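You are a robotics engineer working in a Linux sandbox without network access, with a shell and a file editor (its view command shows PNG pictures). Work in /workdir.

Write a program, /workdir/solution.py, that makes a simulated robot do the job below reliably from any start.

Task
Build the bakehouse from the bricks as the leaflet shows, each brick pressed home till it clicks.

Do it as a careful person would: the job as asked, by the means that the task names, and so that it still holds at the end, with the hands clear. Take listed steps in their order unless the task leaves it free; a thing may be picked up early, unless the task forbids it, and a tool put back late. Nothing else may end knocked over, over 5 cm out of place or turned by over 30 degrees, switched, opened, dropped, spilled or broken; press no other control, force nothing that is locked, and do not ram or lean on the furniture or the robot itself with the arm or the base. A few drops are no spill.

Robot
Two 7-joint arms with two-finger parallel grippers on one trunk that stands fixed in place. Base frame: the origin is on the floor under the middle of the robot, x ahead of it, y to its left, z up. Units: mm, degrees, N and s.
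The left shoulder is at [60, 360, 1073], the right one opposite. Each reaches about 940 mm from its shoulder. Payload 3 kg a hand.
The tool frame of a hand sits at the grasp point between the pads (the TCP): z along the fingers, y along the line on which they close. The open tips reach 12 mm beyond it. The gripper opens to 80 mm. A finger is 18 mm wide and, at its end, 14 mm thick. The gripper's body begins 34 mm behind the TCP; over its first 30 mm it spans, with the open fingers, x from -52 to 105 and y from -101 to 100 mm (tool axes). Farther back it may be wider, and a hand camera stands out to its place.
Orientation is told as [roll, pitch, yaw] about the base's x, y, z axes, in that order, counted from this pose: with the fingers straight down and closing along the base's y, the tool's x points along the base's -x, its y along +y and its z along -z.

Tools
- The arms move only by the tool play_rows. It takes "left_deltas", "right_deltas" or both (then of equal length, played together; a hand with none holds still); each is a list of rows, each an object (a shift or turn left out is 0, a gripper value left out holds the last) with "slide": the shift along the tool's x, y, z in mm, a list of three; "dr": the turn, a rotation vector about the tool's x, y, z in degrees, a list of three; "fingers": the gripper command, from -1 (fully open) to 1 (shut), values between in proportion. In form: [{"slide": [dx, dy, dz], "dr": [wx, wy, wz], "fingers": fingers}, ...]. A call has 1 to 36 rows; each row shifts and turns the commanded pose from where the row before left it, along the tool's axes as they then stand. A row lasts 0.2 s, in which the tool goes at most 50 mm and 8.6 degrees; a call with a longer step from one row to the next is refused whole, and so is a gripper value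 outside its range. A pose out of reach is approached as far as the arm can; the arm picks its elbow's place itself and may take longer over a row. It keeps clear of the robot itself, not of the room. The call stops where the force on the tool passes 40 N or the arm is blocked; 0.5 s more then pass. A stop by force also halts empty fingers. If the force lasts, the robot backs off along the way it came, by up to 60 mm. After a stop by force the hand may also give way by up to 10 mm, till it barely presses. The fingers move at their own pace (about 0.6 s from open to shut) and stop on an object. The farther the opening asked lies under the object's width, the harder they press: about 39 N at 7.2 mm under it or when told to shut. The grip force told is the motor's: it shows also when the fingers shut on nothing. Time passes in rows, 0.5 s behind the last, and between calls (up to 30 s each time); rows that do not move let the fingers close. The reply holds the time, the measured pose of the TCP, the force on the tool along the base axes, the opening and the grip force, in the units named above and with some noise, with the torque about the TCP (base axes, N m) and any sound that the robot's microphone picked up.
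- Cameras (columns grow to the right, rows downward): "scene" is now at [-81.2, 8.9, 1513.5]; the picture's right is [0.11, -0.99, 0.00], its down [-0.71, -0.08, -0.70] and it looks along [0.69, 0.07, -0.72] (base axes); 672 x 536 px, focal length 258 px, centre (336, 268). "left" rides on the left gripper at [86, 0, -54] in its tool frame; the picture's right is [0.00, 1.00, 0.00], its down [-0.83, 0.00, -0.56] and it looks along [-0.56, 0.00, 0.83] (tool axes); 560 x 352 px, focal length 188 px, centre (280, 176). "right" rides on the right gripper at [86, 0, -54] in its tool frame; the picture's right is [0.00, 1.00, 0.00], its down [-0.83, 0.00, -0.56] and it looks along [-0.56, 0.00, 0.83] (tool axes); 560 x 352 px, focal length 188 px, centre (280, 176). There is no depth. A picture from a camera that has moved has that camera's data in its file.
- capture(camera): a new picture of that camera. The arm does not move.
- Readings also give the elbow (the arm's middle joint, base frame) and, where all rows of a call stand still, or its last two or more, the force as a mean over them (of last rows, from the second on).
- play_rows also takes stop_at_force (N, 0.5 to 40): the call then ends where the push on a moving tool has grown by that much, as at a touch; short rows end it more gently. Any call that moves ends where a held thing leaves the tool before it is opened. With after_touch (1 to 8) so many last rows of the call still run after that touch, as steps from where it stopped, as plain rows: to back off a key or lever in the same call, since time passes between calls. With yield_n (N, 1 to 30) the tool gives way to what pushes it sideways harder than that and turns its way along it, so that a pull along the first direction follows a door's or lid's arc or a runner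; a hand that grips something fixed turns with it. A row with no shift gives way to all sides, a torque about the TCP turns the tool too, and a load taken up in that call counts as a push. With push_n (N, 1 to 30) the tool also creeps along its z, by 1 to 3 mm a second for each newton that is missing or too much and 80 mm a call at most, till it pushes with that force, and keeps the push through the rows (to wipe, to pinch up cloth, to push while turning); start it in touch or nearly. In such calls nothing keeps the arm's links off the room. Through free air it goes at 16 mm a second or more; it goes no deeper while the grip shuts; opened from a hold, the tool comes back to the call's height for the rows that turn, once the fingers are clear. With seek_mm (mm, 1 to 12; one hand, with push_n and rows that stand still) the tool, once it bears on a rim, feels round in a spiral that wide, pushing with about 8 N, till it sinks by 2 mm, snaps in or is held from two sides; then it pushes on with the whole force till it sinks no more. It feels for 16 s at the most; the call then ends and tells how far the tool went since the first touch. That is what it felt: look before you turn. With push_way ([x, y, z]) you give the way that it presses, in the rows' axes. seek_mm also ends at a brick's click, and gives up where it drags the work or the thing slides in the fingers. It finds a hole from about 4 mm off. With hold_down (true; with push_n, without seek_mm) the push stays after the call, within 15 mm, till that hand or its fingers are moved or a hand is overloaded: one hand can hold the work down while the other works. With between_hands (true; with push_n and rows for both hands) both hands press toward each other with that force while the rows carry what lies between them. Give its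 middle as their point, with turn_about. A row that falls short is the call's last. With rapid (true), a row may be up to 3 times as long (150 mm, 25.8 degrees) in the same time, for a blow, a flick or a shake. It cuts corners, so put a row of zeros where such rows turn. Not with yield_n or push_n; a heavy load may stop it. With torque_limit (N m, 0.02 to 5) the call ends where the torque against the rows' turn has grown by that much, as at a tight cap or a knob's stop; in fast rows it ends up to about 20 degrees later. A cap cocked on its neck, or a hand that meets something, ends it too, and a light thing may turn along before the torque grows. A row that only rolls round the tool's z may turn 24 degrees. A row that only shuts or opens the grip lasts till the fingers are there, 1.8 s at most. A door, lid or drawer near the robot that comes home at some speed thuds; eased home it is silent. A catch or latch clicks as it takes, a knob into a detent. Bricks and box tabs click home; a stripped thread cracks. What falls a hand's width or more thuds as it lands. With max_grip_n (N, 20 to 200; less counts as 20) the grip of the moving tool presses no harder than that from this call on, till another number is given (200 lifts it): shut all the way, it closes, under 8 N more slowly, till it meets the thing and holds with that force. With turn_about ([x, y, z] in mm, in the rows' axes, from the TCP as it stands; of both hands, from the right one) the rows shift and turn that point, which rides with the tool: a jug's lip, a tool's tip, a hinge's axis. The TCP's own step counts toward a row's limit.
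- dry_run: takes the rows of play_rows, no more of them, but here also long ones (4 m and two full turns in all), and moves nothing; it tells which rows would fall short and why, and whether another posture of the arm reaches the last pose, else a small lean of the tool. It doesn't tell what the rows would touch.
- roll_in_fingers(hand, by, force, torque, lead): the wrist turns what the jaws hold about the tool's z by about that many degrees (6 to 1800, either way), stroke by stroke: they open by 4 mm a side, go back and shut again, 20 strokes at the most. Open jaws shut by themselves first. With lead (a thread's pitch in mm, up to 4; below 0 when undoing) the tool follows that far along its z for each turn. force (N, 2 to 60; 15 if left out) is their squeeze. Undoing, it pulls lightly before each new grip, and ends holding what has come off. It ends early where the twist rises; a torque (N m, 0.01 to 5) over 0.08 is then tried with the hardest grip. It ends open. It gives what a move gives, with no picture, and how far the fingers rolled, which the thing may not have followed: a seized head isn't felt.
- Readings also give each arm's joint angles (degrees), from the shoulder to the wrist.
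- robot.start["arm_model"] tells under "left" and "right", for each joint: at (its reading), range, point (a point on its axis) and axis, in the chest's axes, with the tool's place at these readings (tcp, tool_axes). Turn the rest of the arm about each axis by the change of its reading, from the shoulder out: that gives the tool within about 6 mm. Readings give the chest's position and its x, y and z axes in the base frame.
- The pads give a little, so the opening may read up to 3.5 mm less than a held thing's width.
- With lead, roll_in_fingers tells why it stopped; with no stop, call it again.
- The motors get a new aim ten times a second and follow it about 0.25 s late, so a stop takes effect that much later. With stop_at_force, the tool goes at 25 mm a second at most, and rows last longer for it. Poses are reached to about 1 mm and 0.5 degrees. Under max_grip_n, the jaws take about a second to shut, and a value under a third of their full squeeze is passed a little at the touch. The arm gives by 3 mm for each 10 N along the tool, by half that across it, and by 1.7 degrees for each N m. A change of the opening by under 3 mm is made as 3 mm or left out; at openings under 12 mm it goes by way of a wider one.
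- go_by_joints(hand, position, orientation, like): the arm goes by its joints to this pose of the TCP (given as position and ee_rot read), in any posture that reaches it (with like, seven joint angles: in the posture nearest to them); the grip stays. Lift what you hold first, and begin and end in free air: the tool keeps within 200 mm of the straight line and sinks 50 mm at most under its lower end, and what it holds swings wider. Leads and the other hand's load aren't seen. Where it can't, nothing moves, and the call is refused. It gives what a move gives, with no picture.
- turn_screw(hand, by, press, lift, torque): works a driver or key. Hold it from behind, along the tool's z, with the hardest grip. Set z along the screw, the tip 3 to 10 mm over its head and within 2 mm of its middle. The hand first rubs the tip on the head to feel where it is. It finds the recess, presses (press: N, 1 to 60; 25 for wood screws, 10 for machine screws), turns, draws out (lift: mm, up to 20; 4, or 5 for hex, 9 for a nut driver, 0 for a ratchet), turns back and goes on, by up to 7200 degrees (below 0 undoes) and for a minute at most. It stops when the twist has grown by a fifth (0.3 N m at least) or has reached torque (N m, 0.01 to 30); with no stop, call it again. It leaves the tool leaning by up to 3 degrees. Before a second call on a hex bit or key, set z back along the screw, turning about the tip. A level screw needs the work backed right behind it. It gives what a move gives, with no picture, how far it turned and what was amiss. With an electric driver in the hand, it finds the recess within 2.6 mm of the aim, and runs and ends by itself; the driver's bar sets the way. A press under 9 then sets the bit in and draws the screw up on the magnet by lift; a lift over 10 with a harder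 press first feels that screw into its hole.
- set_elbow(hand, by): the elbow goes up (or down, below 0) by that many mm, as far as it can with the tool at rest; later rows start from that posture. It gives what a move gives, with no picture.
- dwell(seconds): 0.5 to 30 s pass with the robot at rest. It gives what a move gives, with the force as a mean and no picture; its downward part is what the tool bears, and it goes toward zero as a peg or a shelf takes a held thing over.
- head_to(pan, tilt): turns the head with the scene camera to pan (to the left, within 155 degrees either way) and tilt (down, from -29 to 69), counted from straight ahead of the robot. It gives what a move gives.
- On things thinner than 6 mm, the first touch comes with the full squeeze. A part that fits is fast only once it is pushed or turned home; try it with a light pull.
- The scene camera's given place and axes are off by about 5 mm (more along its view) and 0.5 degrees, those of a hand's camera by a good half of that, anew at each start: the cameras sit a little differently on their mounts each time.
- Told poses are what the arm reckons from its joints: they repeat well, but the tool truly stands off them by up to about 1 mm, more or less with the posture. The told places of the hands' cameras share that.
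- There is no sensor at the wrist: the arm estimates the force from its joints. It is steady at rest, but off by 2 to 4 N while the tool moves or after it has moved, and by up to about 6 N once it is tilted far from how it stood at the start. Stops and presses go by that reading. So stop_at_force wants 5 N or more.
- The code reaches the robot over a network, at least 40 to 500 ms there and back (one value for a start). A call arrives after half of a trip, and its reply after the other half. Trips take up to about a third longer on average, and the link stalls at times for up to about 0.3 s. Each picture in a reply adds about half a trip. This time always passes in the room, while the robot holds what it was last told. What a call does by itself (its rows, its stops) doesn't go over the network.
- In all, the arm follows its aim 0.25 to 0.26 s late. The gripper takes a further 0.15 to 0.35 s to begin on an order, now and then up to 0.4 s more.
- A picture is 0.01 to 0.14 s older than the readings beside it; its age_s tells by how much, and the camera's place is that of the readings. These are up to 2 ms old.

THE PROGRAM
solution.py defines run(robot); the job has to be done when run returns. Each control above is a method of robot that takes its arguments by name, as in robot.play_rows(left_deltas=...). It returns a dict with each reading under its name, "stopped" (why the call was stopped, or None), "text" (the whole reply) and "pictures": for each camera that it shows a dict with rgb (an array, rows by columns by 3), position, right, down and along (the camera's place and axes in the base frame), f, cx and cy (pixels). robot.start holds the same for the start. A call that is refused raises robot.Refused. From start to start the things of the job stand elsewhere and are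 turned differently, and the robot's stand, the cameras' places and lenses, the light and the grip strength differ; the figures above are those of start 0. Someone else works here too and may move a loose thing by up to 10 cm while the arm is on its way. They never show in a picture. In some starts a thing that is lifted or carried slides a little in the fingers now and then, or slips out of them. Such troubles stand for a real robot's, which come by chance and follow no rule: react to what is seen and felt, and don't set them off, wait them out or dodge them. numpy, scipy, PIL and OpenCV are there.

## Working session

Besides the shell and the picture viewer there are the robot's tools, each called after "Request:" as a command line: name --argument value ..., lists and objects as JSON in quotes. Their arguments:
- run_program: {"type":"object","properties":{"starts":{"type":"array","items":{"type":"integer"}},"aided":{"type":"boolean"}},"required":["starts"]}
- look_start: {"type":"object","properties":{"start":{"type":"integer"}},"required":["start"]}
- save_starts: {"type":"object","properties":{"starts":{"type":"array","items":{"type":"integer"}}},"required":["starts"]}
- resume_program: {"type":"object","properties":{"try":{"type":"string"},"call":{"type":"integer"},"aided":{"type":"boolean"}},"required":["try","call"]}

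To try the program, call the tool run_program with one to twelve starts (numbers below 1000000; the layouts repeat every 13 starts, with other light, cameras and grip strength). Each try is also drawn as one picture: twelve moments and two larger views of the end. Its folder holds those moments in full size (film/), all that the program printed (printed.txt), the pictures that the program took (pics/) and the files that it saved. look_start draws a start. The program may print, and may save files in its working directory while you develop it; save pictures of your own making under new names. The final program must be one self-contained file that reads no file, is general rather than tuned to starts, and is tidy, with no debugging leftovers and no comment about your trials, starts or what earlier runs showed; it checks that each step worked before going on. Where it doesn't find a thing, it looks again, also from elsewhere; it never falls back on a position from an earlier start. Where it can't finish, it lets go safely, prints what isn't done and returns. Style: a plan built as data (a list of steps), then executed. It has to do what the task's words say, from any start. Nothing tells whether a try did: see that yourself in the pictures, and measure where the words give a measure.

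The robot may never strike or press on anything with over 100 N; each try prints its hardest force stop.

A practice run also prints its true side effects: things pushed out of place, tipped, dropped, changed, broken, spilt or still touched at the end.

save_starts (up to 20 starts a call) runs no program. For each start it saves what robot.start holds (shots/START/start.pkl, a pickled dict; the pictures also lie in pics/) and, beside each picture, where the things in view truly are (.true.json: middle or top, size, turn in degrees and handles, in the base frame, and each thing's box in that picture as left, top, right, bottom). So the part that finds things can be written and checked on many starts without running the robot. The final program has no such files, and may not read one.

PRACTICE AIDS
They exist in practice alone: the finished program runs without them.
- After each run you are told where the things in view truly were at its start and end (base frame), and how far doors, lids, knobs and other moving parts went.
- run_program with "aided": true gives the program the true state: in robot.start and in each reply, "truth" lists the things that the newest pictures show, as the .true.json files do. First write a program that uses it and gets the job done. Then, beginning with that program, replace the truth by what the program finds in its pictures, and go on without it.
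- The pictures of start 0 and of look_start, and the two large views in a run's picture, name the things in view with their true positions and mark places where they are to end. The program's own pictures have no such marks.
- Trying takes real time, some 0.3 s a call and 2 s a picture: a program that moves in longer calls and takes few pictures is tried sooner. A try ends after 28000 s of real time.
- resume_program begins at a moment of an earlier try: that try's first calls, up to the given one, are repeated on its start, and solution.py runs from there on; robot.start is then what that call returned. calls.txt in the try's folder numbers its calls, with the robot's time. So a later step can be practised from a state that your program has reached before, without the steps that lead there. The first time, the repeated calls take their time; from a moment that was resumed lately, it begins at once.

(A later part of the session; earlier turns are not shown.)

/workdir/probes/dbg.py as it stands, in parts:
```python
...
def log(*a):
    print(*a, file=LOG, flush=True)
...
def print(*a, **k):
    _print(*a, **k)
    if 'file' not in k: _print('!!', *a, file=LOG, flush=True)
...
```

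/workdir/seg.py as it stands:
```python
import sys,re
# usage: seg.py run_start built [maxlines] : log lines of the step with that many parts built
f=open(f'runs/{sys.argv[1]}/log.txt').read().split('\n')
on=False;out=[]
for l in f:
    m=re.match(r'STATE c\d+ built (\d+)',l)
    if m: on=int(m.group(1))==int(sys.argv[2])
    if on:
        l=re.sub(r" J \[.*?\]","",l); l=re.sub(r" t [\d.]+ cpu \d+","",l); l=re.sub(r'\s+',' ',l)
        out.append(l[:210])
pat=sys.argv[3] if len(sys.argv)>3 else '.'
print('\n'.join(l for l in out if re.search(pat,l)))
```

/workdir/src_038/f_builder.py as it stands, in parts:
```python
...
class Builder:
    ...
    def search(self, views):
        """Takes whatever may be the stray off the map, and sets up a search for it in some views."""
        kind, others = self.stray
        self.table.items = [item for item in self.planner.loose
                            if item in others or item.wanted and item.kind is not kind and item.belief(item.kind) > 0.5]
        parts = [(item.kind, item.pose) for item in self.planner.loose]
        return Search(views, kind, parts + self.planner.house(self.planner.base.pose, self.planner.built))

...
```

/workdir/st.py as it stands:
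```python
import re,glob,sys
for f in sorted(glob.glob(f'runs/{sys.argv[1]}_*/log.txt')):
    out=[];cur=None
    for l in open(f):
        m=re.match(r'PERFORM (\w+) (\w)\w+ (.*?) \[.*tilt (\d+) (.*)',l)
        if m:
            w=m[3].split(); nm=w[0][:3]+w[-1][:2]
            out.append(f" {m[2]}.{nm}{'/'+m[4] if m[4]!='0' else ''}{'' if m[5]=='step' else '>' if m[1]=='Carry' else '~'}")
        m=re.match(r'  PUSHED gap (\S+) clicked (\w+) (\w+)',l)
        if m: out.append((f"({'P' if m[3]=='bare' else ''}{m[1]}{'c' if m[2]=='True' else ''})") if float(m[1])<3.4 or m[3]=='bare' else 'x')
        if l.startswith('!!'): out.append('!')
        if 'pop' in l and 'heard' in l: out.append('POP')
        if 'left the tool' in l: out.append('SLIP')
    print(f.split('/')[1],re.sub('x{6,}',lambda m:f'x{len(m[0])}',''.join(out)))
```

```bash
cd /workdir; python st.py 038; python seg.py 038_start225 12 | head -120
```

```text
038_start222  r.redbr> l.lonpl> r.grepl~ l.whibr/25> l.orapl(1.9)(P0.3c) r.grebr(0.3c) r.grebr/15(0.59c) l.redsl> l.whiar(-0.1c) r.whibr(-0.1c) l.whibr(2.7c)(P0.3) l.lonpl(1.0c) l.redbr(0.1c) r.redsl(0.3c) r.redsl(-0.0c) r.blabr(0.0c) l.brobr/15(-0.11c) l.whibr(-6.1)(-5.7)(-5.2)! l.whibr(0.2c) r.yelsl/15SLIP!! r.yelsl/15(0.09c)
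038_start223  r.grepl~ r.whiar/35~ l.orapl(0.6c) r.grebrx(0.0c) r.grebr/15(-0.09c) r.whiar(-0.1c) r.whibr(-0.0c) r.whibr(0.3c) l.lonpl/35> l.lonpl(0.2c) r.redbr(-0.2c) r.redsl(0.6c) r.redsl(0.4c) r.blabr(0.4c) l.brobr/15(-0.51c) l.whibr(-0.7c) r.yelsl/15(-0.09c)
038_start224  r.grebr> r.grepl~ r.yelsl/45~ r.yelsl/25> r.redsl/35~ l.orapl(1.2)(P0.05c) r.grebr(-0.4c) r.grebrx(0.1c) l.whiar(0.2c) r.whibr(0.1c) l.whibr(0.3c) l.lonpl(0.3c) r.redbr/15(-0.1c) r.redsl/15> r.redsl(-0.1c) r.redsl(0.5)(P0.15)(P0.15)(P0.15)(P0.05)(P0.05)(P0.25)(P-0.05)(P-0.05) r.blabr(-0.2c)(P0.15)(P1.05) r.brobr/15(0.39c)(P-0.25)(P0.95)(P-0.05)(P0.05) l.whibr(0.1c)(P0.25)(P0.05)(P0.05)(P-0.05) r.yelsl/15(-0.21c)(P-0.05)(P0.25)(P-0.15)(P-0.05)!
038_start225  r.redsl/15> r.brobr> r.grebr> r.redsl> l.grepl/25~ l.orapl/15(1.19)(P0.1c) r.grebr(-0.1c) r.grebr(-1.57c)(P0.3) l.whiar/15(0.19c) l.whibr(0.1c) l.whibr/15(-0.21c) l.lonpl/15>SLIP! l.lonpl> r.lonpl(0.6c) r.redbr(2.0c)(P0.4) r.redsl(0.5c) r.redsl(0.2c) r.blabr(-2.28c)(P0.3) r.brobr/15(-2.02c)(P0.3) r.whibrx(-4.2)(2.39)(P-7.5)(P-8.2)!!!!!!!!!!
038_start226  l.redsl> r.grebr> l.grepl~ r.redbr/35~ l.orapl(1.8)(P-0.1c) r.grebrx(0.1c) r.grebr(0.3c) l.whiar(0.1c) r.whibr(0.1c) l.whibr(0.1c) l.lonpl(-0.2c) r.redbr/15(0.29c) r.redsl(0.3c) r.redsl(0.0c) r.blabr(0.2c) l.brobr/15(0.19c) l.whibr(-0.1c) r.yelsl> r.yelsl/15(-0.09c)
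038_start227  r.grebr> r.grepl/35~ r.orapl(1.9)(P0.15c) l.grebr(0.1c) r.grebr(0.1c) l.whiar(0.1c) l.whibr(0.4c) r.whibr(-0.1c) l.lonpl(0.1c) r.redbr(0.1c) r.redsl(0.1c) l.redsl(0.1c) r.blabr(0.3c) l.brobr> r.brobr/15(0.09c) l.whibr(-0.1c) r.yelsl/15(0.21c)
038_start228  l.whiar> r.redsl> l.grepl/15~ r.blabr/45> l.orapl(1.2)(P0.0c) r.grebr(-0.4c) r.grebr(-0.2c) l.whiar(0.8c)POP l.whibrSLIP! l.whibr(0.2c)(P0.2)(P0.1c) r.whibr(0.04c) l.lonpl(0.7c) r.redbr(1.5c) r.redsl(-0.1c) r.redsl(0.15c) r.blabr(0.1c) l.brobr/15(-0.01c) l.whibr(-0.0c) l.yelsl/15(-0.21c)
038_start229  l.brobr> l.grepl~ r.grebr/25> l.blabr/45~ r.orapl/15(1.79)(P0.55c) l.grebr(0.0c) r.grebr/15(0.09c) l.whiar(-0.3c) l.whibr(-0.3c) l.whibr(-0.1c) l.lonpl(-2.5c)(P-0.25) r.redbr(0.7)(P0.75c) r.redsl(1.1c) r.redsl> l.redsl(0.4c)!!!!!! r.blabr/25> l.blabr(-0.2c) l.brobr/15(-0.21c) l.whibr/15(-3.3c)(P-0.35) r.yelsl> l.yelsl/15(0.19c)
038_start230  r.redsl> r.grepl~ l.orapl(2.9)(P0.3c) r.grebr(0.1c) r.grebr(-0.1c) r.whiar/15> l.whiar(-0.2c) r.whibr(2.4c)(P-0.3) l.whibr/15(1.08c) l.lonpl(-0.0c) r.redbrSLIP! r.redbr(2.2c)(P-0.1) r.redsl(0.3c) r.redsl(-0.1c) r.blabrPOP(0.1c)(P-0.4c) l.brobr/15(0.19c) r.whibr(-0.0c) r.yelsl/15> r.yelsl/15(0.31c)
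038_start231  l.brobr> l.redsl~ l.redsl~ l.redsl> l.grepl~ l.orapl(2.1)(P-0.0c) r.blabr/45~ r.blabr/25> r.grebr/15(-0.21c) r.grebr/15(-0.01c) r.whiar(1.8)(P0.1c) l.whibr(-0.0c) l.whibr(0.1c) l.lonpl(0.8c) r.redbr(-0.19c) r.redsl(0.1c) r.redsl(0.5c) r.blabr(0.3c) l.brobr/15(-0.21c) r.whibr(0.2c) r.yelsl/15> l.yelsl/15(-0.11c)
038_start232  r.grebr> l.whibr> r.grepl~ l.orapl(2.5)(P0.2c) l.grebr(-0.2c) l.grebr(-0.0c) l.whiarSLIP!!!!!!!!!!!!!!!!!!!!!!!!!!!!!!!!!!!!!!!!!!
038_start233  l.blabr> l.redsl> l.grepl/25~ l.orapl(2.0)(P4.35)(P0.35c) r.grebr(-0.4c) r.grebr(-0.2c) r.whiar/25> r.whiar(0.2c) r.whibr(-0.2c) l.whibr(0.7c) l.lonpl(0.4c) r.redbr(-2.43c)(P-0.25) l.redsl(0.4c) r.redsl(0.2c) l.blabr(0.4c) l.brobr/15(2.09c)(P0.25) l.whibr(0.2c) r.yelsl/15(1.99c)(P0.05)
STATE c524 built 12 next white round brick
 look v123 c526 right at [608.3 165.5 810.9] 120
 examine x -> white round brick [610.89 165.46 740.59 0. 0. 2.64] 0.29 
PERFORM Carry right white round brick [610.89 165.46 2.64] tilt 0 step
 play c528 r 9 {'stop_at_force': 7} at [611.2 166.1 757.8] off [-0.37 -0.61 0.6 -0.1 -0. 0.14] F [-2.0, 0.7, 2.5] w 25.0 
 play c529 r 1 {'max_grip_n': 200} at [611.2 166.1 757.8] off [-0.37 -0.61 0.6 -0.1 -0.1 0.14] F [-2.0, 0.9, 2.6] w 15.0 
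 look v124 c531 right at [610.9 165.9 793.5] 123
 load [-0.2 -0.18 0. 0. -0. 0. ] 0.6
 look v125 c533 right at [ 663. -174.2 897.5] 59
 measure green base plate [ 670.3 -197.75 737.78 -0.49 0.27 -1.21] 0.53
 measure green base plate [ 670.33 -197.71 737.81 -0.43 0.23 -1.23] 0.54
 load [-0.54 0.04 -0. 0. 0. -0. ] 0.59
 seat: part off [-2.5 -0.31 30.9 0.1 0. -0.09]
 play c535 r 8 {'stop_at_force': 7} at [ 664. -171.4 873.9] off [-0.41 0.25 0.2 -0.1 0. 0.09] F [-0.8, 1.4, 1.9] w 15.0 
 look v126 c536 right at [ 664. -171.4 873.9] 59
 measure green base plate [ 670.45 -198.04 737.86 -0.65 0.3 -1.21] 0.55
 measure green base plate [ 670.48 -197.98 737.9 -0.56 0.22 -1.26] 0.55
 load [-0.2 -0.03 0. -0. -0. 0. ] 0.56
 seat: part off [ 0.48 0.21 7.3 0.1 0. -0.04]
 settled [-0.17 0.1 0.2 0.1 -0. -0.04]
 bear c538 r 9 at [ 664.5 -171.7 870.5] off [ -2.23 -1.66 -10.93 0.1 -0.4 0.13] F [-3.7, 0.7, 22.1] w 15.0 
 RUB 0.7 2.2
 bear c539 r 6 at [ 664.5 -171.8 870.6] off [-1.21 -0.66 -2.51 0. -0.2 0.13] F [-1.2, 1.5, 7.3] w 15.0 
 bear c540 r 35 at [ 664.9 -172.8 870.6] off [-0.56 -1.52 -2.51 0. -0.2 0.23] F [0.9, 0.6, 4.9] w 15.0 
 bear c541 r 5 at [ 664.8 -172.6 870.5] off [-1.61 -2.38 -7.93 0.2 -0.4 0.23] F [1.4, -0.2, 13.9] w 15.0 
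 RUB 2.0 3.8
 bear c542 r 5 at [ 664.8 -172.4 870.6] off [-0.85 -1.22 -2.51 0. -0.1 0.23] F [-0.8, 0.1, 5.3] w 15.0 
 bear c543 r 35 at [ 664.6 -172.7 870.5] off [-0.49 -1.21 -2.41 0. -0.1 0.13] F [-1.0, 2.1, 4.1] w 15.0 
 bear c544 r 5 at [ 664.5 -172.6 870.5] off [-1.45 -2.12 -8.03 0.2 -0.4 0.13] F [0.2, 1.9, 14.8] w 15.0 
 bear c545 r 6 at [ 663.8 -173. 870.5] off [ 0.58 -0.23 0. -0.2 0. 0.13] F [-1.9, 2.5, 0.6] w 15.0 
 PUSHED gap 3.9 clicked False white round brick tool off home [ 0.98 -0.49 -3.9 -0.1 0. 0.04]
 on studs False
 look v127 c548 right at [ 663.8 -173. 898.6] 59
 measure green base plate [ 667.22 -202.61 737.59 -0.77 0.35 -1.01] 0.56
 measure green base plate None
 load [ 0.08 -0.05 0. -0. -0. -0. ] 0.58
 seat: part off [ 4.99 -0.63 32. 0.1 -0. -0.29]
 play c550 r 8 {'stop_at_force': 7} at [ 660.5 -176.8 874.4] off [-0.03 0.21 -0.3 -0.1 0. -0.31] F [-2.1, 2.5, 2.4] w 15.0 
 look v128 c551 right at [ 660.5 -176.8 874.4] 59
 measure green base plate [ 667.32 -202.65 737.77 -0.79 0.4 -0.95] 0.55
 measure green base plate [ 667.38 -202.57 737.83 -0.7 0.3 -1. ] 0.56
 load [ 0.24 -0.07 0. -0. -0. -0. ] 0.54
 seat: part off [-0.12 0.12 7.8 0.1 0. 0.25]
 settled [ 0.29 0.6 0.1 -0. -0.1 -0.15]
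 bear c557 r 9 at [ 661.5 -176.1 871.8] off [ -2.37 -1.67 -12.02 0.36 -0.16 0.04] F [-1.9, 1.0, 25.4] w 14.6 
 RUB 0.7 2.2
 bear c558 r 6 at [ 661.3 -176.3 871.9] off [-1.12 -0.57 -2.33 0.16 0.24 0.03] F [-1.3, 1.8, 6.8] w 14.6 
 bear c559 r 35 at [ 662.1 -176.7 872. ] off [-1.19 -1.46 -2.43 0.16 0.24 -0.07] F [0.5, 2.2, 6.9] w 14.6 
 bear c560 r 5 at [ 661.8 -176.6 872. ] off [-2.07 -2.19 -7.84 0.36 -0.06 -0.06] F [2.2, 2.7, 15.6] w 14.6 
 RUB 2.0 3.8
 bear c561 r 5 at [ 661.7 -176.6 872. ] off [-1.07 -1.07 -2.23 0.06 0.24 -0.06] F [-0.8, 2.6, 6.9] w 14.6 
 bear c562 r 35 at [ 660.2 -176.6 869.6] off [-0.28 0.22 0.17 0.16 0.14 -0.07] F [-1.8, 1.7, 0.3] w 14.6 
 bear c563 r 6 at [ 660.2 -176.2 867.7] off [-1.58 -0.62 -5.91 0.36 0.04 -0.07] F [-3.4, 0.6, 12.8] w 14.6 
 bear c564 r 6 at [ 660.6 -174.5 862.4] off [-4.31 -1.27 -8.88 0.56 -0.16 -0.26] F [1.3, 5.3, 17.1] w 15.0 
 bear c565 r 6 at [ 660.4 -176.6 862.4] off [ 0. 0.49 0.17 0.16 0.14 -0.07] F [-0.4, 1.6, 0.4] w 15.0 
 PUSHED gap -4.2 clicked False white round brick tool off home [ 0.01 0.27 4.2 0.1 -0.1 0.15]
 on studs False
 look v129 c568 right at [ 660. -178.1 898.1] 59
 measure green base plate [ 656.57 -218.4 737.76 -0.57 0.41 -0.21] 0.62
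 measure green base plate None
 load [-2.85 -0.28 0. -0. -0. 0. ] 0.79
 seat: part off [14.76 -1.5 31.49 -0.1 -0.1 -0.89]
 play c570 r 8 {'stop_at_force': 7} at [ 651.3 -190.3 874.3] off [ 0.19 -0.14 -0.2 0.1 -0.1 -0.11] F [-2.0, 1.2, 1.8] w 15.0 
 look v130 c571 right at [ 651.3 -190.3 874.3] 60
 measure green base plate [ 656.96 -217.96 738. -0.71 0.38 -0.2 ] 0.57
 measure green base plate [ 657.01 -217.98 738.1 -0.69 0.32 -0.21] 0.57
 load [ 3.83 -0.02 -3.27 -0. 0. 0. ] 0.71
 seat: part off [ 6.15 0.01 4.44 -0.1 -0.1 0.11]
 play c573 r 2 {'stop_at_force': 7} at [ 648.2 -196. 877.2] off [ 0.37 -0.14 0.17 0.1 -0.2 -0.21] F [-2.8, -0.4, -1.7] w 15.0 
 look v131 c574 right at [ 648.2 -196. 877.2] 60
 measure green base plate [ 657.02 -217.8 737.78 -0.67 0.3 -0.26] 0.55
 measure green base plate [ 656.98 -217.78 737.91 -0.6 0.3 -0.25] 0.56
 load [ 4.38 -0.05 -3.61 0. -0. 0. ] 0.66
 seat: part off [ 0.33 -0.29 7. -0.1 -0.2 0.26]
 settled [ 0.05 -0.07 -0.01 0.1 -0. -0.04]
 bear c578 r 9 at [ 648.1 -195.1 872.6] off [-1.83 -1.51 -9.04 0.14 -0.6 0.22] F [-2.2, -0.1, 19.4] w 15.0 
 bear c579 r 5 at [ 647.8 -195.1 872.5] off [ -2.64 -2.49 -13.81 0.64 -0.9 0.22] F [-0.8, 0.7, 27.6] w 15.0 
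 bear c580 r 3 at [ 647.9 -195. 872.5] off [ -3.08 -2.89 -16. 0.64 -1. 0.22] F [-2.2, 0.2, 31.8] w 15.0 
 RUB 0.7 2.2
 bear c581 r 8 at [ 647.9 -195. 872.7] off [-0.98 -0.21 -2.36 0.24 -0.3 0.22] F [-1.3, 0.0, 7.1] w 15.0 
 bear c582 r 35 at [ 648.3 -195.6 872.7] off [-0.66 -0.86 -2.36 0.24 -0.3 0.22] F [-1.3, -0.3, 3.6] w 15.0 
 bear c583 r 5 at [ 648.1 -195.4 872.6] off [-1.59 -1.66 -7.54 0.54 -0.6 0.22] F [-0.8, -1.0, 12.6] w 15.0 
 bear c584 r 5 at [ 648. -195.3 872.5] off [ -2.58 -2.73 -13.81 0.64 -0.9 0.32] F [-2.2, -2.0, 24.2] w 15.0 
 bear c585 r 3 at [ 647.8 -195.4 872.5] off [ -2.69 -3.01 -16.01 0.74 -1.1 0.22] F [-0.9, -0.6, 27.7] w 15.0 
 RUB 2.0 3.8
 bear c586 r 8 at [ 647.4 -195.3 872.7] off [-0.47 0.07 -2.36 0.24 -0.3 0.22] F [-2.8, -0.7, 4.0] w 15.0 
 bear c587 r 35 at [ 647.1 -195.2 872.7] off [-0.41 0.38 -2.36 0.24 -0.3 0.22] F [1.1, 0.2, 5.3] w 15.0 
 bear c588 r 5 at [ 647.1 -195.1 872.6] off [-1.35 -0.64 -7.53 0.34 -0.5 0.22] F [-1.0, 0.9, 15.5] w 15.0 
 bear c589 r 5 at [ 646.9 -195.1 872.5] off [ -2.21 -1.69 -13.8 0.64 -0.9 0.22] F [-0.4, 0.3, 26.8] w 15.0 
 bear c590 r 3 at [ 647. -195. 872.4] off [ -2.63 -2.11 -15.88 0.64 -1. 0.22] F [-1.9, 0.2, 30.9] w 15.0 
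 bear c591 r 9 at [ 646.5 -194.6 872.6] off [-0.27 1.66 -0.01 0.14 -0.2 0.21] F [0.7, 1.4, 3.2] w 15.0 
 PUSHED gap 2.39 clicked False white round brick tool off home [-0.61 1.9 -2.39 0.2 0. 0.04]
 look v132 c592 right at [ 646.5 -194.6 872.6] 60
 measure green base plate [ 656.87 -217.56 737.88 -0.72 0.33 -0.26] 0.57
 measure green base plate [ 656.94 -217.58 737.69 -0.84 0.32 -0.26] 0.57
 on studs True
 play c593 r 1 {'max_grip_n': 20} at [ 646.3 -194.6 872.6] off [-0.17 1.83 -0.01 0.14 -0.2 0.21] F [-0.5, 0.9, 3.5] w 15.1 
 play c594 r 1 {'max_grip_n': 20} at [ 646.1 -194.7 871.7] off [ 0.02 1.95 0.89 0.14 -0.2 0.21] F [-1.0, 0.8, 1.2] w 25.2 
 PRESS right [ -8. 24. 144.7]
 play c596 r 12 at [ 647.3 -192.9 938.8] off [ 1.83 0.85 0.3 0. -0.1 0.14] F [-2.6, 0.2, 0.0] w 0.0 ['heard: thud, thud, thud']
 look v133 c597 right at [ 647.3 -192.9 938.8] 0
 measure green base plate [ 656.29 -217.95 739.14 -0.01 0.42 -0.31] 0.53
 measure green base plate [ 656.71 -217.98 738.63 -0.05 0.38 -0.23] 0.52
 play c599 r 6 {'stop_at_force': 7} at [ 648.9 -193.3 889.8] off [-0.09 0.65 -0.2 0. -0.1 0.17] F [-0.3, 2.3, 2.4] w 0.0 
 bear c600 r 8 at [ 646.6 -193.6 876.9] off [ 0.34 0.56 0.08 0. -0.1 0.17] F [-2.0, 2.5, 0.6] w 0.0 
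 bear c601 r 4 at [ 648.6 -193.5 876.6] off [ 0.21 0.45 0.1 0. -0.1 0.17] F [-2.8, 1.4, -0.9] w 0.0 
 PUSHED gap -7.5 clicked False bare
 PRESS right [ -8. 24. 144.7]
 look v134 c604 right at [ 648.1 -194.1 938.3] 0
 measure green base plate [ 656.66 -217.92 738.87 0.05 0.29 -0.22] 0.5
 measure green base plate [ 656.66 -217.87 738.84 0.1 0.25 -0.27] 0.5
 play c606 r 6 {'stop_at_force': 7} at [ 648.9 -193.4 889.6] off [-0.15 0.5 -0. -0. -0.1 -0.42] F [-1.8, 2.7, 3.2] w 0.0 
 bear c607 r 8 at [ 647.1 -194.2 876.5] off [-0.22 -0.09 0.68 -0. -0.1 -0.32] F [-2.2, 2.2, 2.9] w 0.0 
 bear c608 r 4 at [ 648.8 -193.8 875.9] off [-0.05 0.09 0.6 -0.1 -0.1 -0.32] F [-2.4, 2.3, 1.9] w 0.0 
 PUSHED gap -8.2 clicked False bare
!! Trying again, since the white round brick didn't stay on its studs.
MAP 739.4 [('yellow slope', [686.0, -347.0], 0.93, 1)]
 look v135 c611 right at [ 653.6 -218.4 938.8] -166
 measure green base plate [1022.49 -333.18 739.44 -0.33 -0.22 -18.93] 0.73
 measure green base plate [1025. -333.87 738.03 -0.75 0.84 162.54] 0.72
```

```bash
cd /workdir; cat > t44.py <<'P'
import re,glob,collections
import numpy as np
rows=[]
for f in sorted(glob.glob('runs/03[3-8]_*/log.txt')):
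    L=open(f).read().split('\n')
    cur=None
    for i,l in enumerate(L):
        if l.startswith('  settled'): cur=dict(bears=[],rubs=0,settled=l[10:])
        elif cur is not None and l.startswith('   bear'):
            m=re.search(r'c\d+ \w (\d+).*at \[(.*?)\] off \[(.*?)\] F \[(.*?)\]',l)
            cur['bears'].append((cur['rubs'],int(m[1]),float(m[2].split()[2]),float(m[4].split(',')[2]),'click' in l))
        elif cur is not None and l.startswith('  RUB'): cur['rubs']+=1
        elif cur is not None and l.startswith('  PUSHED'):
            m=re.match(r'  PUSHED gap (\S+) clicked (\w+) (.*?) tool off home \[(.*)\]',l)
            if m:
                gap=float(m[1]); z0=cur['bears'][-1][2]-gap
                rows.append((f[5:17],m[3],gap,m[2]=='True',cur['rubs'],[(r,n,round(z-z0,1),round(F),c) for r,n,z,F,c in cur['bears']],m[4]))
            cur=None
st=collections.defaultdict(collections.Counter)
for r in rows:
    st[r[1]][(r[4], 'ok' if r[2]<3.4 and r[2]>-3.4 else 'fail')]+=1
for k,v in st.items(): print(k,sorted(v.items()))
print()
for r in rows:
    if 'round' in r[1]: print(r[0],r[2],r[3],' '.join(f"{'R' if n==35 else ''}{z}/{F}{'c' if c else ''}" for _,n,z,F,c in r[5]))
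P
python t44.py
```

```text
orange plate [((0, 'ok'), 26), ((1, 'ok'), 5), ((2, 'fail'), 2), ((2, 'ok'), 10)]
grey brick [((0, 'ok'), 73), ((1, 'ok'), 1), ((2, 'fail'), 9)]
white arch [((0, 'fail'), 1), ((0, 'ok'), 33), ((1, 'ok'), 3)]
white brick [((0, 'ok'), 61), ((1, 'ok'), 8), ((2, 'fail'), 1), ((2, 'ok'), 3)]
long brown plate [((0, 'ok'), 33), ((1, 'ok'), 1), ((2, 'ok'), 1)]
red brick [((0, 'ok'), 18), ((1, 'ok'), 17), ((2, 'fail'), 1)]
red slope [((0, 'ok'), 65), ((1, 'ok'), 5)]
black brick [((0, 'ok'), 24), ((1, 'ok'), 11), ((2, 'ok'), 1)]
brown brick [((0, 'ok'), 28), ((1, 'ok'), 7), ((2, 'fail'), 2)]
white round brick [((0, 'ok'), 20), ((1, 'ok'), 12), ((2, 'fail'), 5), ((2, 'ok'), 3)]
yellow slope [((0, 'ok'), 32), ((1, 'ok'), 1)]

034_start201 0.3 True 0.2/12c 0.3/1
034_start202 -0.1 True -0.2/14c -0.1/2
034_start203 -1.4 False 4.1/20 3.0/23 1.7/25 -1.4/-1
034_start204 0.0 False 4.1/18 4.0/22 3.8/27 3.7/4 R3.7/2 3.7/12 3.5/22 -0.2/20 0.0/-3
034_start205 -0.3 True -0.3/13c -0.3/1
034_start206 0.2 True 0.1/12c 0.2/1
034_start207 0.2 True 0.1/13c 0.2/1
034_start208 -0.0 True 4.3/21 4.2/26 4.0/28 4.2/5 R2.3/4 -0.1/15c 0.0/4
034_start209 0.0 True 0.0/14c 0.0/4
034_start211 0.0 True -0.1/13c 0.0/2
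035_start200 -0.5 True -0.6/12c -0.5/1
036_start204 -2.1 False 3.5/17 2.8/22 2.3/24 -0.9/-2 R-0.9/-2 -2.1/10 -2.2/23 -2.3/28 -2.1/0
036_start210 -0.1 True -0.2/12c -0.1/0
036_start212 -1.5 True 3.1/18 -1.7/18c -1.5/2
036_start213 0.3 True 0.2/13c 0.3/0
036_start214 -0.2 True 3.9/20 4.0/6 R2.1/3 -0.1/14c -0.2/2
036_start215 0.2 True 0.1/14c 0.2/3
036_start216 0.2 True 0.2/12c 0.2/0
036_start217 0.1 True 4.2/17 4.3/3 R2.7/2 0.2/10c 0.1/0
036_start218 -2.22 True -2.3/11c -2.2/1
036_start219 -0.1 True 4.2/20 4.2/4 R2.5/5 -0.1/11c -0.1/1
036_start220 -0.1 True 4.3/20 4.4/7 R1.6/3 -0.2/15c -0.1/4
036_start221 0.0 True 4.2/17 4.2/5 R2.0/-1 -0.1/11c 0.0/0
037_start213 0.2 True 4.3/19 4.5/5 R2.1/2 0.1/12c 0.2/2
038_start222 -6.1 False 6.6/28 6.7/10 R6.7/9 6.7/18 6.7/9 R1.1/0 -6.3/7 -6.1/4
038_start222 -5.7 False 6.5/23 6.4/5 R6.3/4 6.3/13 6.3/4 R3.3/0 -5.8/0 -5.7/0
038_start222 -5.2 False 6.4/24 6.5/5 R6.4/4 6.4/13 6.4/4 R3.6/0 -5.2/0 -5.2/0
038_start222 0.2 True 4.1/20 4.4/5 R1.8/1 0.2/12c 0.2/0
038_start223 -0.7 True -0.7/10c -0.7/-1
038_start224 0.1 True 0.1/14c 0.1/2
038_start225 3.9 False 3.9/22 4.0/7 R4.0/5 3.9/14 4.0/5 R3.9/4 3.9/15 3.9/1
038_start225 -4.2 False 5.2/25 5.3/7 R5.4/7 5.4/16 5.4/7 R3.0/0 1.1/13 -4.2/17 -4.2/0
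038_start225 2.39 False 2.4/19 2.3/28 2.3/32 2.5/7 R2.5/4 2.4/13 2.3/24 2.3/28 2.5/4 R2.5/5 2.4/16 2.3/27 2.2/31 2.4/3
038_start226 -0.1 True 3.9/18 4.0/5 R2.1/2 0.0/12c -0.1/1
038_start227 -0.1 True -0.2/14c -0.1/2
038_start228 -0.0 True 3.9/21 4.0/7 R2.0/2 0.0/13c 0.0/0
038_start229 -3.3 True -1.8/12 -3.4/28c -3.3/3
038_start230 -0.0 True 0.0/12c 0.0/1
038_start231 0.2 True 4.3/18 4.3/4 R4.4/3 4.3/12 4.4/4 R1.7/1 0.1/12c 0.2/0
038_start233 0.2 True 4.1/20 4.2/5 R4.0/2 4.0/13 4.0/4 R2.0/2 0.1/11c 0.2/1
```

```bash
cd /workdir; python seg.py 038_start222 12 'look|load|seat|PUSHED|!!|studs|play.*stop_at' | head -60; cat t18.py
```

```text
 look v085 c450 left at [579.8 153. 814.7] -61
 play c452 l 9 {'stop_at_force': 7} at [579.4 152.7 758.5] off [ 0.39 -0.04 0.2 0. -0.1 0.16] F [0.7, -0.2, -0.8] w 25.2 
 look v086 c455 left at [578.6 152.4 793.5] -59
 load [ 0.78 -0.08 -0. 0. -0. 0. ] 0.59
 look v087 c457 left at [743. 6. 899.6] -70
 load [-2.3 -0.29 0. 0. -0. -0. ] 0.67
 seat: part off [-3.38 -1.94 32.2 0. -0. 0.03]
 play c459 l 8 {'stop_at_force': 7} at [746.3 3. 875.4] off [-0.57 0.14 -0.5 -0. 0.1 -0.03] F [0.8, -1.2, 0.6] w 14.4 
 look v088 c460 left at [746.3 3. 875.4] -70
 load [-2.27 0.08 -0. 0. -0. 0. ] 0.55
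 seat: part off [ 0.81 0.57 8. 0. 0.1 -0.04]
 PUSHED gap -6.1 clicked False white round brick tool off home [-0.06 0.21 6.1 0.2 -0.1 -0.06]
 on studs False
 look v089 c477 left at [745.1 3.6 900.4] -70
 load [-2.36 -0.61 -0. -0. 0. 0. ] 0.72
 seat: part off [13.66 4.52 32.99 0.3 -0.1 -0.71]
 play c479 l 8 {'stop_at_force': 7} at [736.2 15.9 874.8] off [ 1.02 0.45 0.1 0.2 -0. -0.29] F [0.5, 0.6, -0.3] w 14.4 
 look v090 c480 left at [736.2 15.9 874.8] -69
 load [-2.3 -0.09 -0. 0. 0. -0. ] 0.61
 seat: part off [-0.66 0.9 7.4 -0.2 -0. 0.38]
 PUSHED gap -5.7 clicked False white round brick tool off home [-0.52 -0.96 5.7 -0.1 -0. 0.12]
 on studs False
 look v091 c496 left at [735.2 15.1 899.9] -69
 load [-2.18 -0.35 0. 0. -0. -0. ] 0.72
 seat: part off [15.01 -0.95 32.5 -0.2 0.1 -1.43]
 play c498 l 8 {'stop_at_force': 7} at [729.9 29.6 874.5] off [ 0.37 -0.3 0.4 0.2 0.1 -0.27] F [0.0, -0.6, 0.4] w 14.4 
 look v092 c499 left at [729.9 29.6 874.5] -67
 load [-2.35 -0.07 0. -0. -0. -0. ] 0.58
 seat: part off [-0.98 0.14 7.1 -0.2 0.1 0.3 ]
 PUSHED gap -5.2 clicked False white round brick tool off home [-0.72 0.61 5.2 0.1 -0. -0. ]
 on studs False
!! Trying again, since the white round brick doesn't go onto its studs.
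 look v093 c516 left at [695.1 46.1 914.7] 154
 look v094 c519 left at [586.7 151.3 788.3] 31
 play c520 l 10 {'stop_at_force': 7} at [586.6 150.6 761.6] off [ 0.33 -0.39 -4.49 -0.1 0.1 -0.04] F [0.9, -1.1, -0.3] w 14.4 stopped in row 10 (left hand): the force on the tool changed by as muc 
 look v095 c528 left at [627.1 135.9 915.2] 158
 look v096 c530 left at [674.2 33.6 939.7] 152
 look v097 c532 left at [656.4 495.2 914.1] -168
 look v098 c534 left at [669.4 321.2 914.9] 176
 look v099 c536 left at [642.7 153.8 914.4] 160
 look v100 c539 right at [ 653.5 -495. 916.2] 167
 look v101 c541 right at [ 667.1 -320.9 915.3] -176
 look v102 c543 right at [ 640.4 -153.8 914.9] -160
 look v103 c546 left at [595.3 145.3 816.9] 153
 look v104 c548 left at [589.7 159.1 816.5] -112
 look v105 c550 left at [601. 114.1 838.9] -67
 look v106 c552 left at [577.5 154. 816.7] -22
 look v107 c554 left at [582.9 139.8 816.4] 73
 look v108 c556 left at [585.8 147.7 815.3] 28
 play c558 l 8 {'stop_at_force': 7} at [585.9 150.3 758.6] off [-0.06 0.06 0.1 0.2 -0.2 0.2 ] F [1.2, -0.9, -0.4] w 25.2 
 look v109 c561 left at [585.5 149.8 792.9] 10
 load [ 1.76 0.1 -0. 0. 0. 0. ] 0.66
 look v110 c563 left at [719.8 44. 898.6] -66
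 load [ 1.76 -0.08 0. 0. 0. 0. ] 0.65
 seat: part off [ 0.3 -0.56 31.2 -0.1 -0. 0.06]
 play c565 l 8 {'stop_at_force': 7} at [720.8 44.8 874.4] off [ 0.03 0.71 0.5 0.1 -0. -0.16] F [1.0, -0.6, -0.5] w 14.8 
 look v111 c566 left at [720.8 44.8 874.4] -66
 load [ 1.43 0.12 -0. -0. 0. -0. ] 0.54
 seat: part off [-0.24 0.86 7. -0.1 -0. 0.22]
 PUSHED gap 0.2 clicked True white round brick tool off home [ 0.16 -0.68 -0.2 -0.1 0.1 -0.02]
from dev import *
def lv(s,n,run=24):
    d=pickle.load(open(f'/workdir/runs/{run:03d}_start{s}/v{n:03d}.pkl','rb'))
    return View(d['pic'],d['mount'],d['width']),d
if __name__=='__main__':
    ims=[]
    for a in sys.argv[1:]:
        s,n=map(int,a.split(':')[-2:]); v,d=lv(s,n,int(a.split(':')[0]) if a.count(':')==2 else 24)
        im=np.ascontiguousarray(v.rgb[::-1,::-1,::-1].astype(np.uint8)); cv2.putText(im,a,(5,15),0,.5,(0,255,255),1); ims.append(im)
    tile(ims,3 if len(ims)>4 else 2)
```

```bash
cd /workdir; awk '/^STATE c[0-9]+ built 3/{f=1} f' runs/038_start232/log.txt | cut -c1-260 | grep -v "measure green" | head -90
```

```text
STATE c177 built 3 next white arch
  look v042 c179 left at [802.1 436.8 808.2] 32 t 373.7 cpu 47 J [8, 57, -20, 73, 21, 53, 16]
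  examine x -> white arch [801.82 433.98 738.72   0.     0.    30.71] 0.33 
PERFORM Carry left white arch [801.82 433.98  30.71] tilt 0 step
   play c181 l 8 {'stop_at_force': 7} at [801.6 434.  758.2] off [ 0.18  0.13 -0.1  -0.3   0.1  -0.09] F [-0.7, 0.1, -0.6] w 41.0  
   play c182 l 1 {'max_grip_n': 200} at [801.6 433.8 758.2] off [ 0.28 -0.04 -0.1  -0.3   0.1   0.21] F [-0.7, 0.2, -0.6] w 30.9  
  look v043 c184 left at [801.1 433.8 792. ] 30 t 381.3 cpu 48 J [9, 59, -21, 72, 22, 53, 15]
  load [0.68 0.12 0.   0.   0.   0.37] 0.48
   play c185 RAISED at [736.5 219.1 814.9] stopped in row 8 (left hand): the held thing left the tool; the commanded pose is now the measured one
!! Trying again, since the white arch has left the fingers.
  look v044 c188 left at [697.2 227.4 913.7] 168 t 391.9 cpu 48 J [1, 25, 4, 123, -50, -3, -137]
MAP 739.1 [('black brick', [743.0, -231.0], 0.86, 1), ('yellow slope', [664.0, -264.0], 0.85, 1), ('brown brick', [632.0, 361.0], 0.77, 1), ('long brown plate', [623.0, 180.0], 0.79, 1), ('red slope', [594.0, -129.0], 0.88, 1), ('red slope', [851.0, -319.0], 0
  look v045 c190 left at [645.7  25.9 939. ] 150 t 395.5 cpu 49 J [8, 25, 17, 119, -48, 3, -141]
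  look v046 c192 left at [654.4 495.5 914.8] -167 t 401.7 cpu 51 J [-15, 20, -7, 130, -54, -8, -132]
  look v047 c194 left at [668.  320.3 914.2] 177 t 404.8 cpu 51 J [4, 20, -9, 131, -49, -9, -136]
  look v048 c196 left at [641.7 153.5 914.3] 161 t 407.9 cpu 51 J [17, 21, -6, 129, -52, -8, -133]
  look v049 c199 right at [ 654.5 -494.7  914.2] 167 t 420.1 cpu 52 J [-12, 19, -4, 135, -18, -10, -164]
  look v050 c201 right at [ 668.3 -320.9  913.1] -176 t 423.6 cpu 53 J [4, 19, -4, 135, -21, -9, -161]
  look v051 c203 right at [ 642.3 -154.   914.4] -161 t 426.9 cpu 53 J [18, 20, -3, 133, -25, -9, -158]
  look v052 c206 left at [693.5 313.1 841.5] 176 t 440.9 cpu 55 J [2, 32, -3, 124, -37, -6, -147]
  look v053 c208 left at [742.6 308.2 818.6] 171 t 443.6 cpu 55 J [-15, 46, 23, 94, -23, 46, -172]
  look v054 c210 left at [703.9 285.2 840.6] -139 t 447.0 cpu 55 J [22, 33, -15, 115, -48, 20, -86]
  look v055 c212 left at [733.4 320.8 818.1] -94 t 451.0 cpu 55 J [0, 41, 3, 97, -3, 42, -89]
  look v056 c214 left at [758.2 280.6 839.9] -50 t 455.0 cpu 55 J [19, 64, -13, 53, -7, 88, -38]
  look v057 c216 left at [722.8 311.  818.4] -4 t 458.4 cpu 56 J [16, 40, -13, 100, 13, 41, -8]
  look v058 c218 left at [732.6 300.6 817.8] 91 t 462.6 cpu 56 J [32, 46, -31, 96, 31, 46, 78]
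!! Standing the fallen white arch up.
   play c220 l 12 {'stop_at_force': 7} at [757.8 310.8 752. ] off [ 0.76  0.05  1.17  0.2  -0.   -0.  ] F [0.2, 0.0, 0.1] w 41.4  
   play c221 l 1 {'max_grip_n': 200} at [757.7 310.5 752. ] off [ 0.86 -0.25  1.17  0.2   0.1  -0.  ] F [-0.3, -0.6, -0.3] w 30.9  
  look v059 c224 left at [746.6 329.5 788. ] 0 t 479.4 cpu 60 J [14, 44, -12, 102, 18, 23, -8]
   play c225 l 9 {'stop_at_force': 7} at [747.7 329.5 760.2] off [-0.77 -0.25 -2.05  0.06  0.    0.28] F [-1.0, -1.1, 4.0] w 30.9  
   play c226 l 1 {'max_grip_n': 20} at [747.7 329.5 760.2] off [-0.77 -0.25 -2.05  0.06  0.    0.28] F [-0.9, -1.1, 4.1] w 30.9  
   play c227 l 1 {'max_grip_n': 20} at [747.8 329.7 757.8] off [-0.37 -0.05  0.32  0.06  0.    0.28] F [-0.3, -1.1, 0.6] w 40.9  
  look v060 c230 left at [711.4 331.2 839. ] 178 t 492.1 cpu 61 J [-5, 34, 0, 118, -51, -4, -135]
  look v061 c232 left at [760.3 328.7 817.6] 172 t 494.8 cpu 61 J [-22, 50, 30, 88, -31, 49, -168]
  look v062 c234 left at [721.9 303.3 838.7] -138 t 498.2 cpu 61 J [8, 34, -3, 110, -56, 25, -82]
  look v063 c236 left at [751.1 339.9 817. ] -93 t 501.5 cpu 61 J [-9, 44, 12, 92, -12, 44, -84]
  look v064 c238 left at [772.5 301.3 838.7] -48 t 504.7 cpu 61 J [12, 68, -4, 43, -15, 93, -36]
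  look v065 c240 left at [740.1 330.9 816.3] -2 t 508.2 cpu 61 J [7, 42, -5, 96, 5, 42, -3]
  look v066 c242 left at [750.6 319.8 816.1] 92 t 512.4 cpu 61 J [22, 46, -22, 92, 22, 46, 83]
!! Standing the fallen white arch up.
   play c245 l 11 {'stop_at_force': 7} at [749.3 329.7 761. ] off [-0.57 -0.79  0.5  -0.15 -0.2  -0.17] F [0.1, -1.5, 1.4] w 40.7  
   play c246 l 1 {'max_grip_n': 200} at [749.4 329.7 761.1] off [-0.42 -0.79  0.49 -0.15 -0.2  -0.17] F [0.2, -1.5, 1.3] w 30.4  
  SWING left False [-6.2, 46.5, 3.1, 92.8, -131.7, -1.7, -52.9]
!! Trying again, since the left arm refused a move (it found no way there; nothing moved).
  SWING left False [18.6, 25.4, -22.8, 84.1, -163.2, -33.1, -9.7]
!! While recovering: the left arm refused a move (it found no way there; nothing moved).
   play c253 l 2  at [ 718.4  331.  1082. ] off [-21.26  -0.72  23.02  -0.26   0.9    0.31] F [-0.9, -2.4, 0.9] w 30.4  ['left hand out of reach, approached as far as the arm can: row 1 (row 1: joint 5, 6 at its end (1 is at the shoulder); short by 12.0 mm and
   play c254 l 1  at [ 718.6  330.6 1085.2] off [-19.06  -0.31  20.69  -0.16   0.9    0.31] F [-1.2, -2.1, 0.8] w 30.4  ['left hand out of reach, approached as far as the arm can: row 1 (row 1: joint 5, 6 at its end (1 is at the shoulder); short by 27.0 mm and
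!! While recovering: the left hand didn't get where it was sent.
   play c255 l 2  at [ 717.2  330.6 1094. ] off [-21.41  -0.07  22.74  -0.     1.     0.  ] F [-0.9, -1.9, 1.1] w 30.4  ['left hand out of reach, approached as far as the arm can: row 1 (row 1: joint 5, 6 at its end (1 is at the shoulder); short by 12.0 mm and
   play c256 l 1  at [ 715.3  329.4 1103.4] off [-16.71   1.17  14.39  -0.     1.5    0.01] F [-0.4, -2.8, 1.6] w 30.4  ['left hand out of reach, approached as far as the arm can: row 1 (row 1: joint 5, 6 at its end (1 is at the shoulder); short by 22.0 mm and
!! While recovering: the left hand didn't get where it was sent.
MAP 739.1 [('black brick', [743.0, -231.0], 0.9, 1), ('yellow slope', [664.0, -264.0], 0.9, 1), ('brown brick', [633.0, 358.0], 0.85, 1), ('long brown plate', [626.0, 173.0], 0.85, 1), ('red slope', [594.0, -129.0], 0.89, 1), ('red slope', [851.0, -319.0], 0.8
  SWING left True [20.2, 22.3, -24.1, 85.0, -164.0, -32.9, -9.5]
!! Trying again, since the left arm refused a move (it found no way there; nothing moved).
   play c259 l 2  at [ 715.5  329.5 1104.6] off [-25.92  -0.2   28.74  -0.     0.     0.  ] F [-0.1, -2.5, 1.2] w 30.4  ['left hand out of reach, approached as far as the arm can: row 1 (row 1: joint 5, 6 at its end (1 is at the shoulder); short by 19.0 mm and
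   play c260 l 1  at [ 715.2  329.7 1105.3] off [-25.68  -0.4   28.01  -0.     0.5    0.  ] F [-0.2, -2.6, 1.9] w 30.4  ['left hand out of reach, approached as far as the arm can: row 1 (row 1: joint 5, 6 at its end (1 is at the shoulder); short by 38.0 mm and
!! While recovering: the left hand didn't get where it was sent.
   play c261 l 2  at [ 715.3  329.5 1106.3] off [-26.37   0.1   28.73  -0.     0.     0.  ] F [-0.1, -2.6, 1.5] w 30.4  ['left hand out of reach, approached as far as the arm can: row 1 (row 1: joint 5, 6 at its end (1 is at the shoulder); short by 19.0 mm and
   play c262 l 1  at [ 715.3  329.6 1107.4] off [-25.63   0.    27.92  -0.     0.     0.  ] F [-0.3, -2.5, 1.4] w 30.4  ['left hand out of reach, approached as far as the arm can: row 1 (row 1: joint 5, 6 at its end (1 is at the shoulder); short by 38.0 mm and
!! While recovering: the left hand didn't get where it was sent.
   play c263 l 2  at [ 715.3  329.4 1108.4] off [-26.45   0.1   28.66  -0.     0.     0.  ] F [-0.5, -2.4, 1.6] w 30.4  ['left hand out of reach, approached as far as the arm can: row 1 (row 1: joint 5, 6 at its end (1 is at the shoulder); short by 19.0 mm and
   play c264 l 1  at [ 715.2  329.6 1109. ] off [-26.11  -0.1   28.15   0.     0.    -0.  ] F [-0.6, -2.6, 1.1] w 30.4  ['left hand out of reach, approached as far as the arm can: row 1 (row 1: joint 5, 6 at its end (1 is at the shoulder); short by 38.0 mm and
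!! While recovering: the left hand didn't get where it was sent.
MAP 739.1 [('black brick', [743.0, -231.0], 0.9, 1), ('yellow slope', [664.0, -264.0], 0.9, 1), ('brown brick', [633.0, 358.0], 0.85, 1), ('long brown plate', [626.0, 173.0], 0.85, 1), ('red slope', [594.0, -129.0], 0.89, 1), ('red slope', [851.0, -319.0], 0.8
  SWING left True [20.5, 21.8, -24.4, 84.8, -164.2, -33.0, -9.4]
!! Trying again, since the left arm refused a move (it found no way there; nothing moved).
   play c267 l 2  at [ 714.7  329.5 1110.5] off [-26.48   0.01  27.96  -0.    -0.1   -0.  ] F [-0.8, -2.8, 1.3] w 30.4  ['left hand out of reach, approached as far as the arm can: row 1 (row 1: joint 5, 6 at its end (1 is at the shoulder); short by 19.0 mm and
   play c268 l 1  at [ 714.4  330.  1111.7] off [-25.89  -0.49  26.87  -0.     0.5    0.  ] F [-1.0, -2.6, 0.9] w 30.4  ['left hand out of reach, approached as far as the arm can: row 1 (row 1: joint 5, 6 at its end (1 is at the shoulder); short by 37.0 mm and
!! While recovering: the left hand didn't get where it was sent.
   play c269 l 2  at [ 714.4  329.7 1112.7] off [-26.7    0.2   28.43   0.     0.    -0.  ] F [-0.6, -2.2, 0.8] w 30.4  ['left hand out of reach, approached as far as the arm can: row 1 (row 1: joint 5, 6 at its end (1 is at the shoulder); short by 19.0 mm and
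   play c270 l 1  at [ 714.6  329.8 1113.8] off [-25.8    0.1   27.77  -0.     0.     0.  ] F [-1.0, -2.4, 0.6] w 30.4  ['left hand out of reach, approached as far as the arm can: row 1 (row 1: joint 5, 6 at its end (1 is at the shoulder); short by 38.0 mm and
!! While recovering: the left hand didn't get where it was sent.
   play c271 l 2  at [ 714.5  330.  1114.7] off [-26.84  -0.3   28.43   0.     0.    -0.  ] F [-1.0, -2.2, 0.5] w 30.4  ['left hand out of reach, approached as far as the arm can: row 1 (row 1: joint 5, 6 at its end (1 is at the shoulder); short by 19.0 mm and
   play c272 l 1  at [ 713.6  330.  1115.3] off [-27.09  -0.29  27.38   0.     0.    -0.  ] F [-0.5, -2.4, 0.3] w 30.4  ['left hand out of reach, approached as far as the arm can: row 1 (row 1: joint 5, 6 at its end (1 is at the shoulder); short by 38.0 mm and
!! While recovering: the left hand didn't get where it was sent.
MAP 739.1 [('black brick', [743.0, -231.0], 0.9, 1), ('yellow slope', [664.0, -264.0], 0.9, 1), ('brown brick', [633.0, 358.0], 0.85, 1), ('long brown plate', [626.0, 173.0], 0.85, 1), ('red slope', [594.0, -129.0], 0.89, 1), ('red slope', [851.0, -319.0], 0.8
  SWING left True [20.9, 21.0, -24.7, 85.2, -164.4, -32.9, -9.2]
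!! Trying again, since the left arm refused a move (it found no way there; nothing moved).
   play c275 l 2  at [ 713.6  329.9 1116.6] off [-26.49   0.    28.21   0.     0.    -0.  ] F [-0.4, -2.0, 0.4] w 30.4  ['left hand out of reach, approached as far as the arm can: row 1 (row 1: joint 5, 6 at its end (1 is at the shoulder); short by 19.0 mm and
   play c276 l 1  at [ 713.4  329.8 1117.6] off [-25.95   0.11  27.35   0.     0.5    0.  ] F [-0.5, -2.5, 0.8] w 30.4  ['left hand out of reach, approached as far as the arm can: row 1 (row 1: joint 5, 6 at its end (1 is at the shoulder); short by 38.0 mm and
!! While recovering: the left hand didn't get where it was sent.
   play c277 l 2  at [ 713.4  330.  1118.6] off [-26.95  -0.3   28.19   0.     0.     0.  ] F [-0.2, -2.3, 0.9] w 30.4  ['left hand out of reach, approached as far as the arm can: row 1 (row 1: joint 5, 6 at its end (1 is at the shoulder); short by 19.0 mm and
   play c278 l 1  at [ 713.5  329.8 1119.7] off [-26.11  -0.1   27.47   0.     0.    -0.  ] F [-0.6, -2.0, 0.8] w 30.4  ['left hand out of reach, approached as far as the arm can: row 1 (row 1: joint 5, 6 at its end (1 is at the shoulder); short by 38.0 mm and
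!! While recovering: the left hand didn't get where it was sent.
   play c279 l 2  at [ 713.4  329.9 1120.3] off [-27.29  -0.2   28.41   0.     0.     0.  ] F [-0.8, -1.9, 0.4] w 30.4  ['left hand out of reach, approached as far as the arm can: row 1 (row 1: joint 5, 6 at its end (1 is at the shoulder); short by 19.0 mm and
   play c280 l 1  at [ 713.5  329.7 1121.5] off [-26.39   0.    27.62   0.     0.    -0.  ] F [-0.8, -2.2, 0.0] w 30.4  ['left hand out of reach, approached as far as the arm can: row 1 (row 1: joint 5, 6 at its end (1 is at the shoulder); short by 38.0 mm and
!! While recovering: the left hand didn't get where it was sent.
MAP 739.1 [('black brick', [743.0, -231.0], 0.9, 1), ('yellow slope', [664.0, -264.0], 0.9, 1), ('brown brick', [633.0, 358.0], 0.85, 1), ('long brown plate', [626.0, 173.0], 0.85, 1), ('red slope', [594.0, -129.0], 0.89, 1), ('red slope', [851.0, -319.0], 0.8
```

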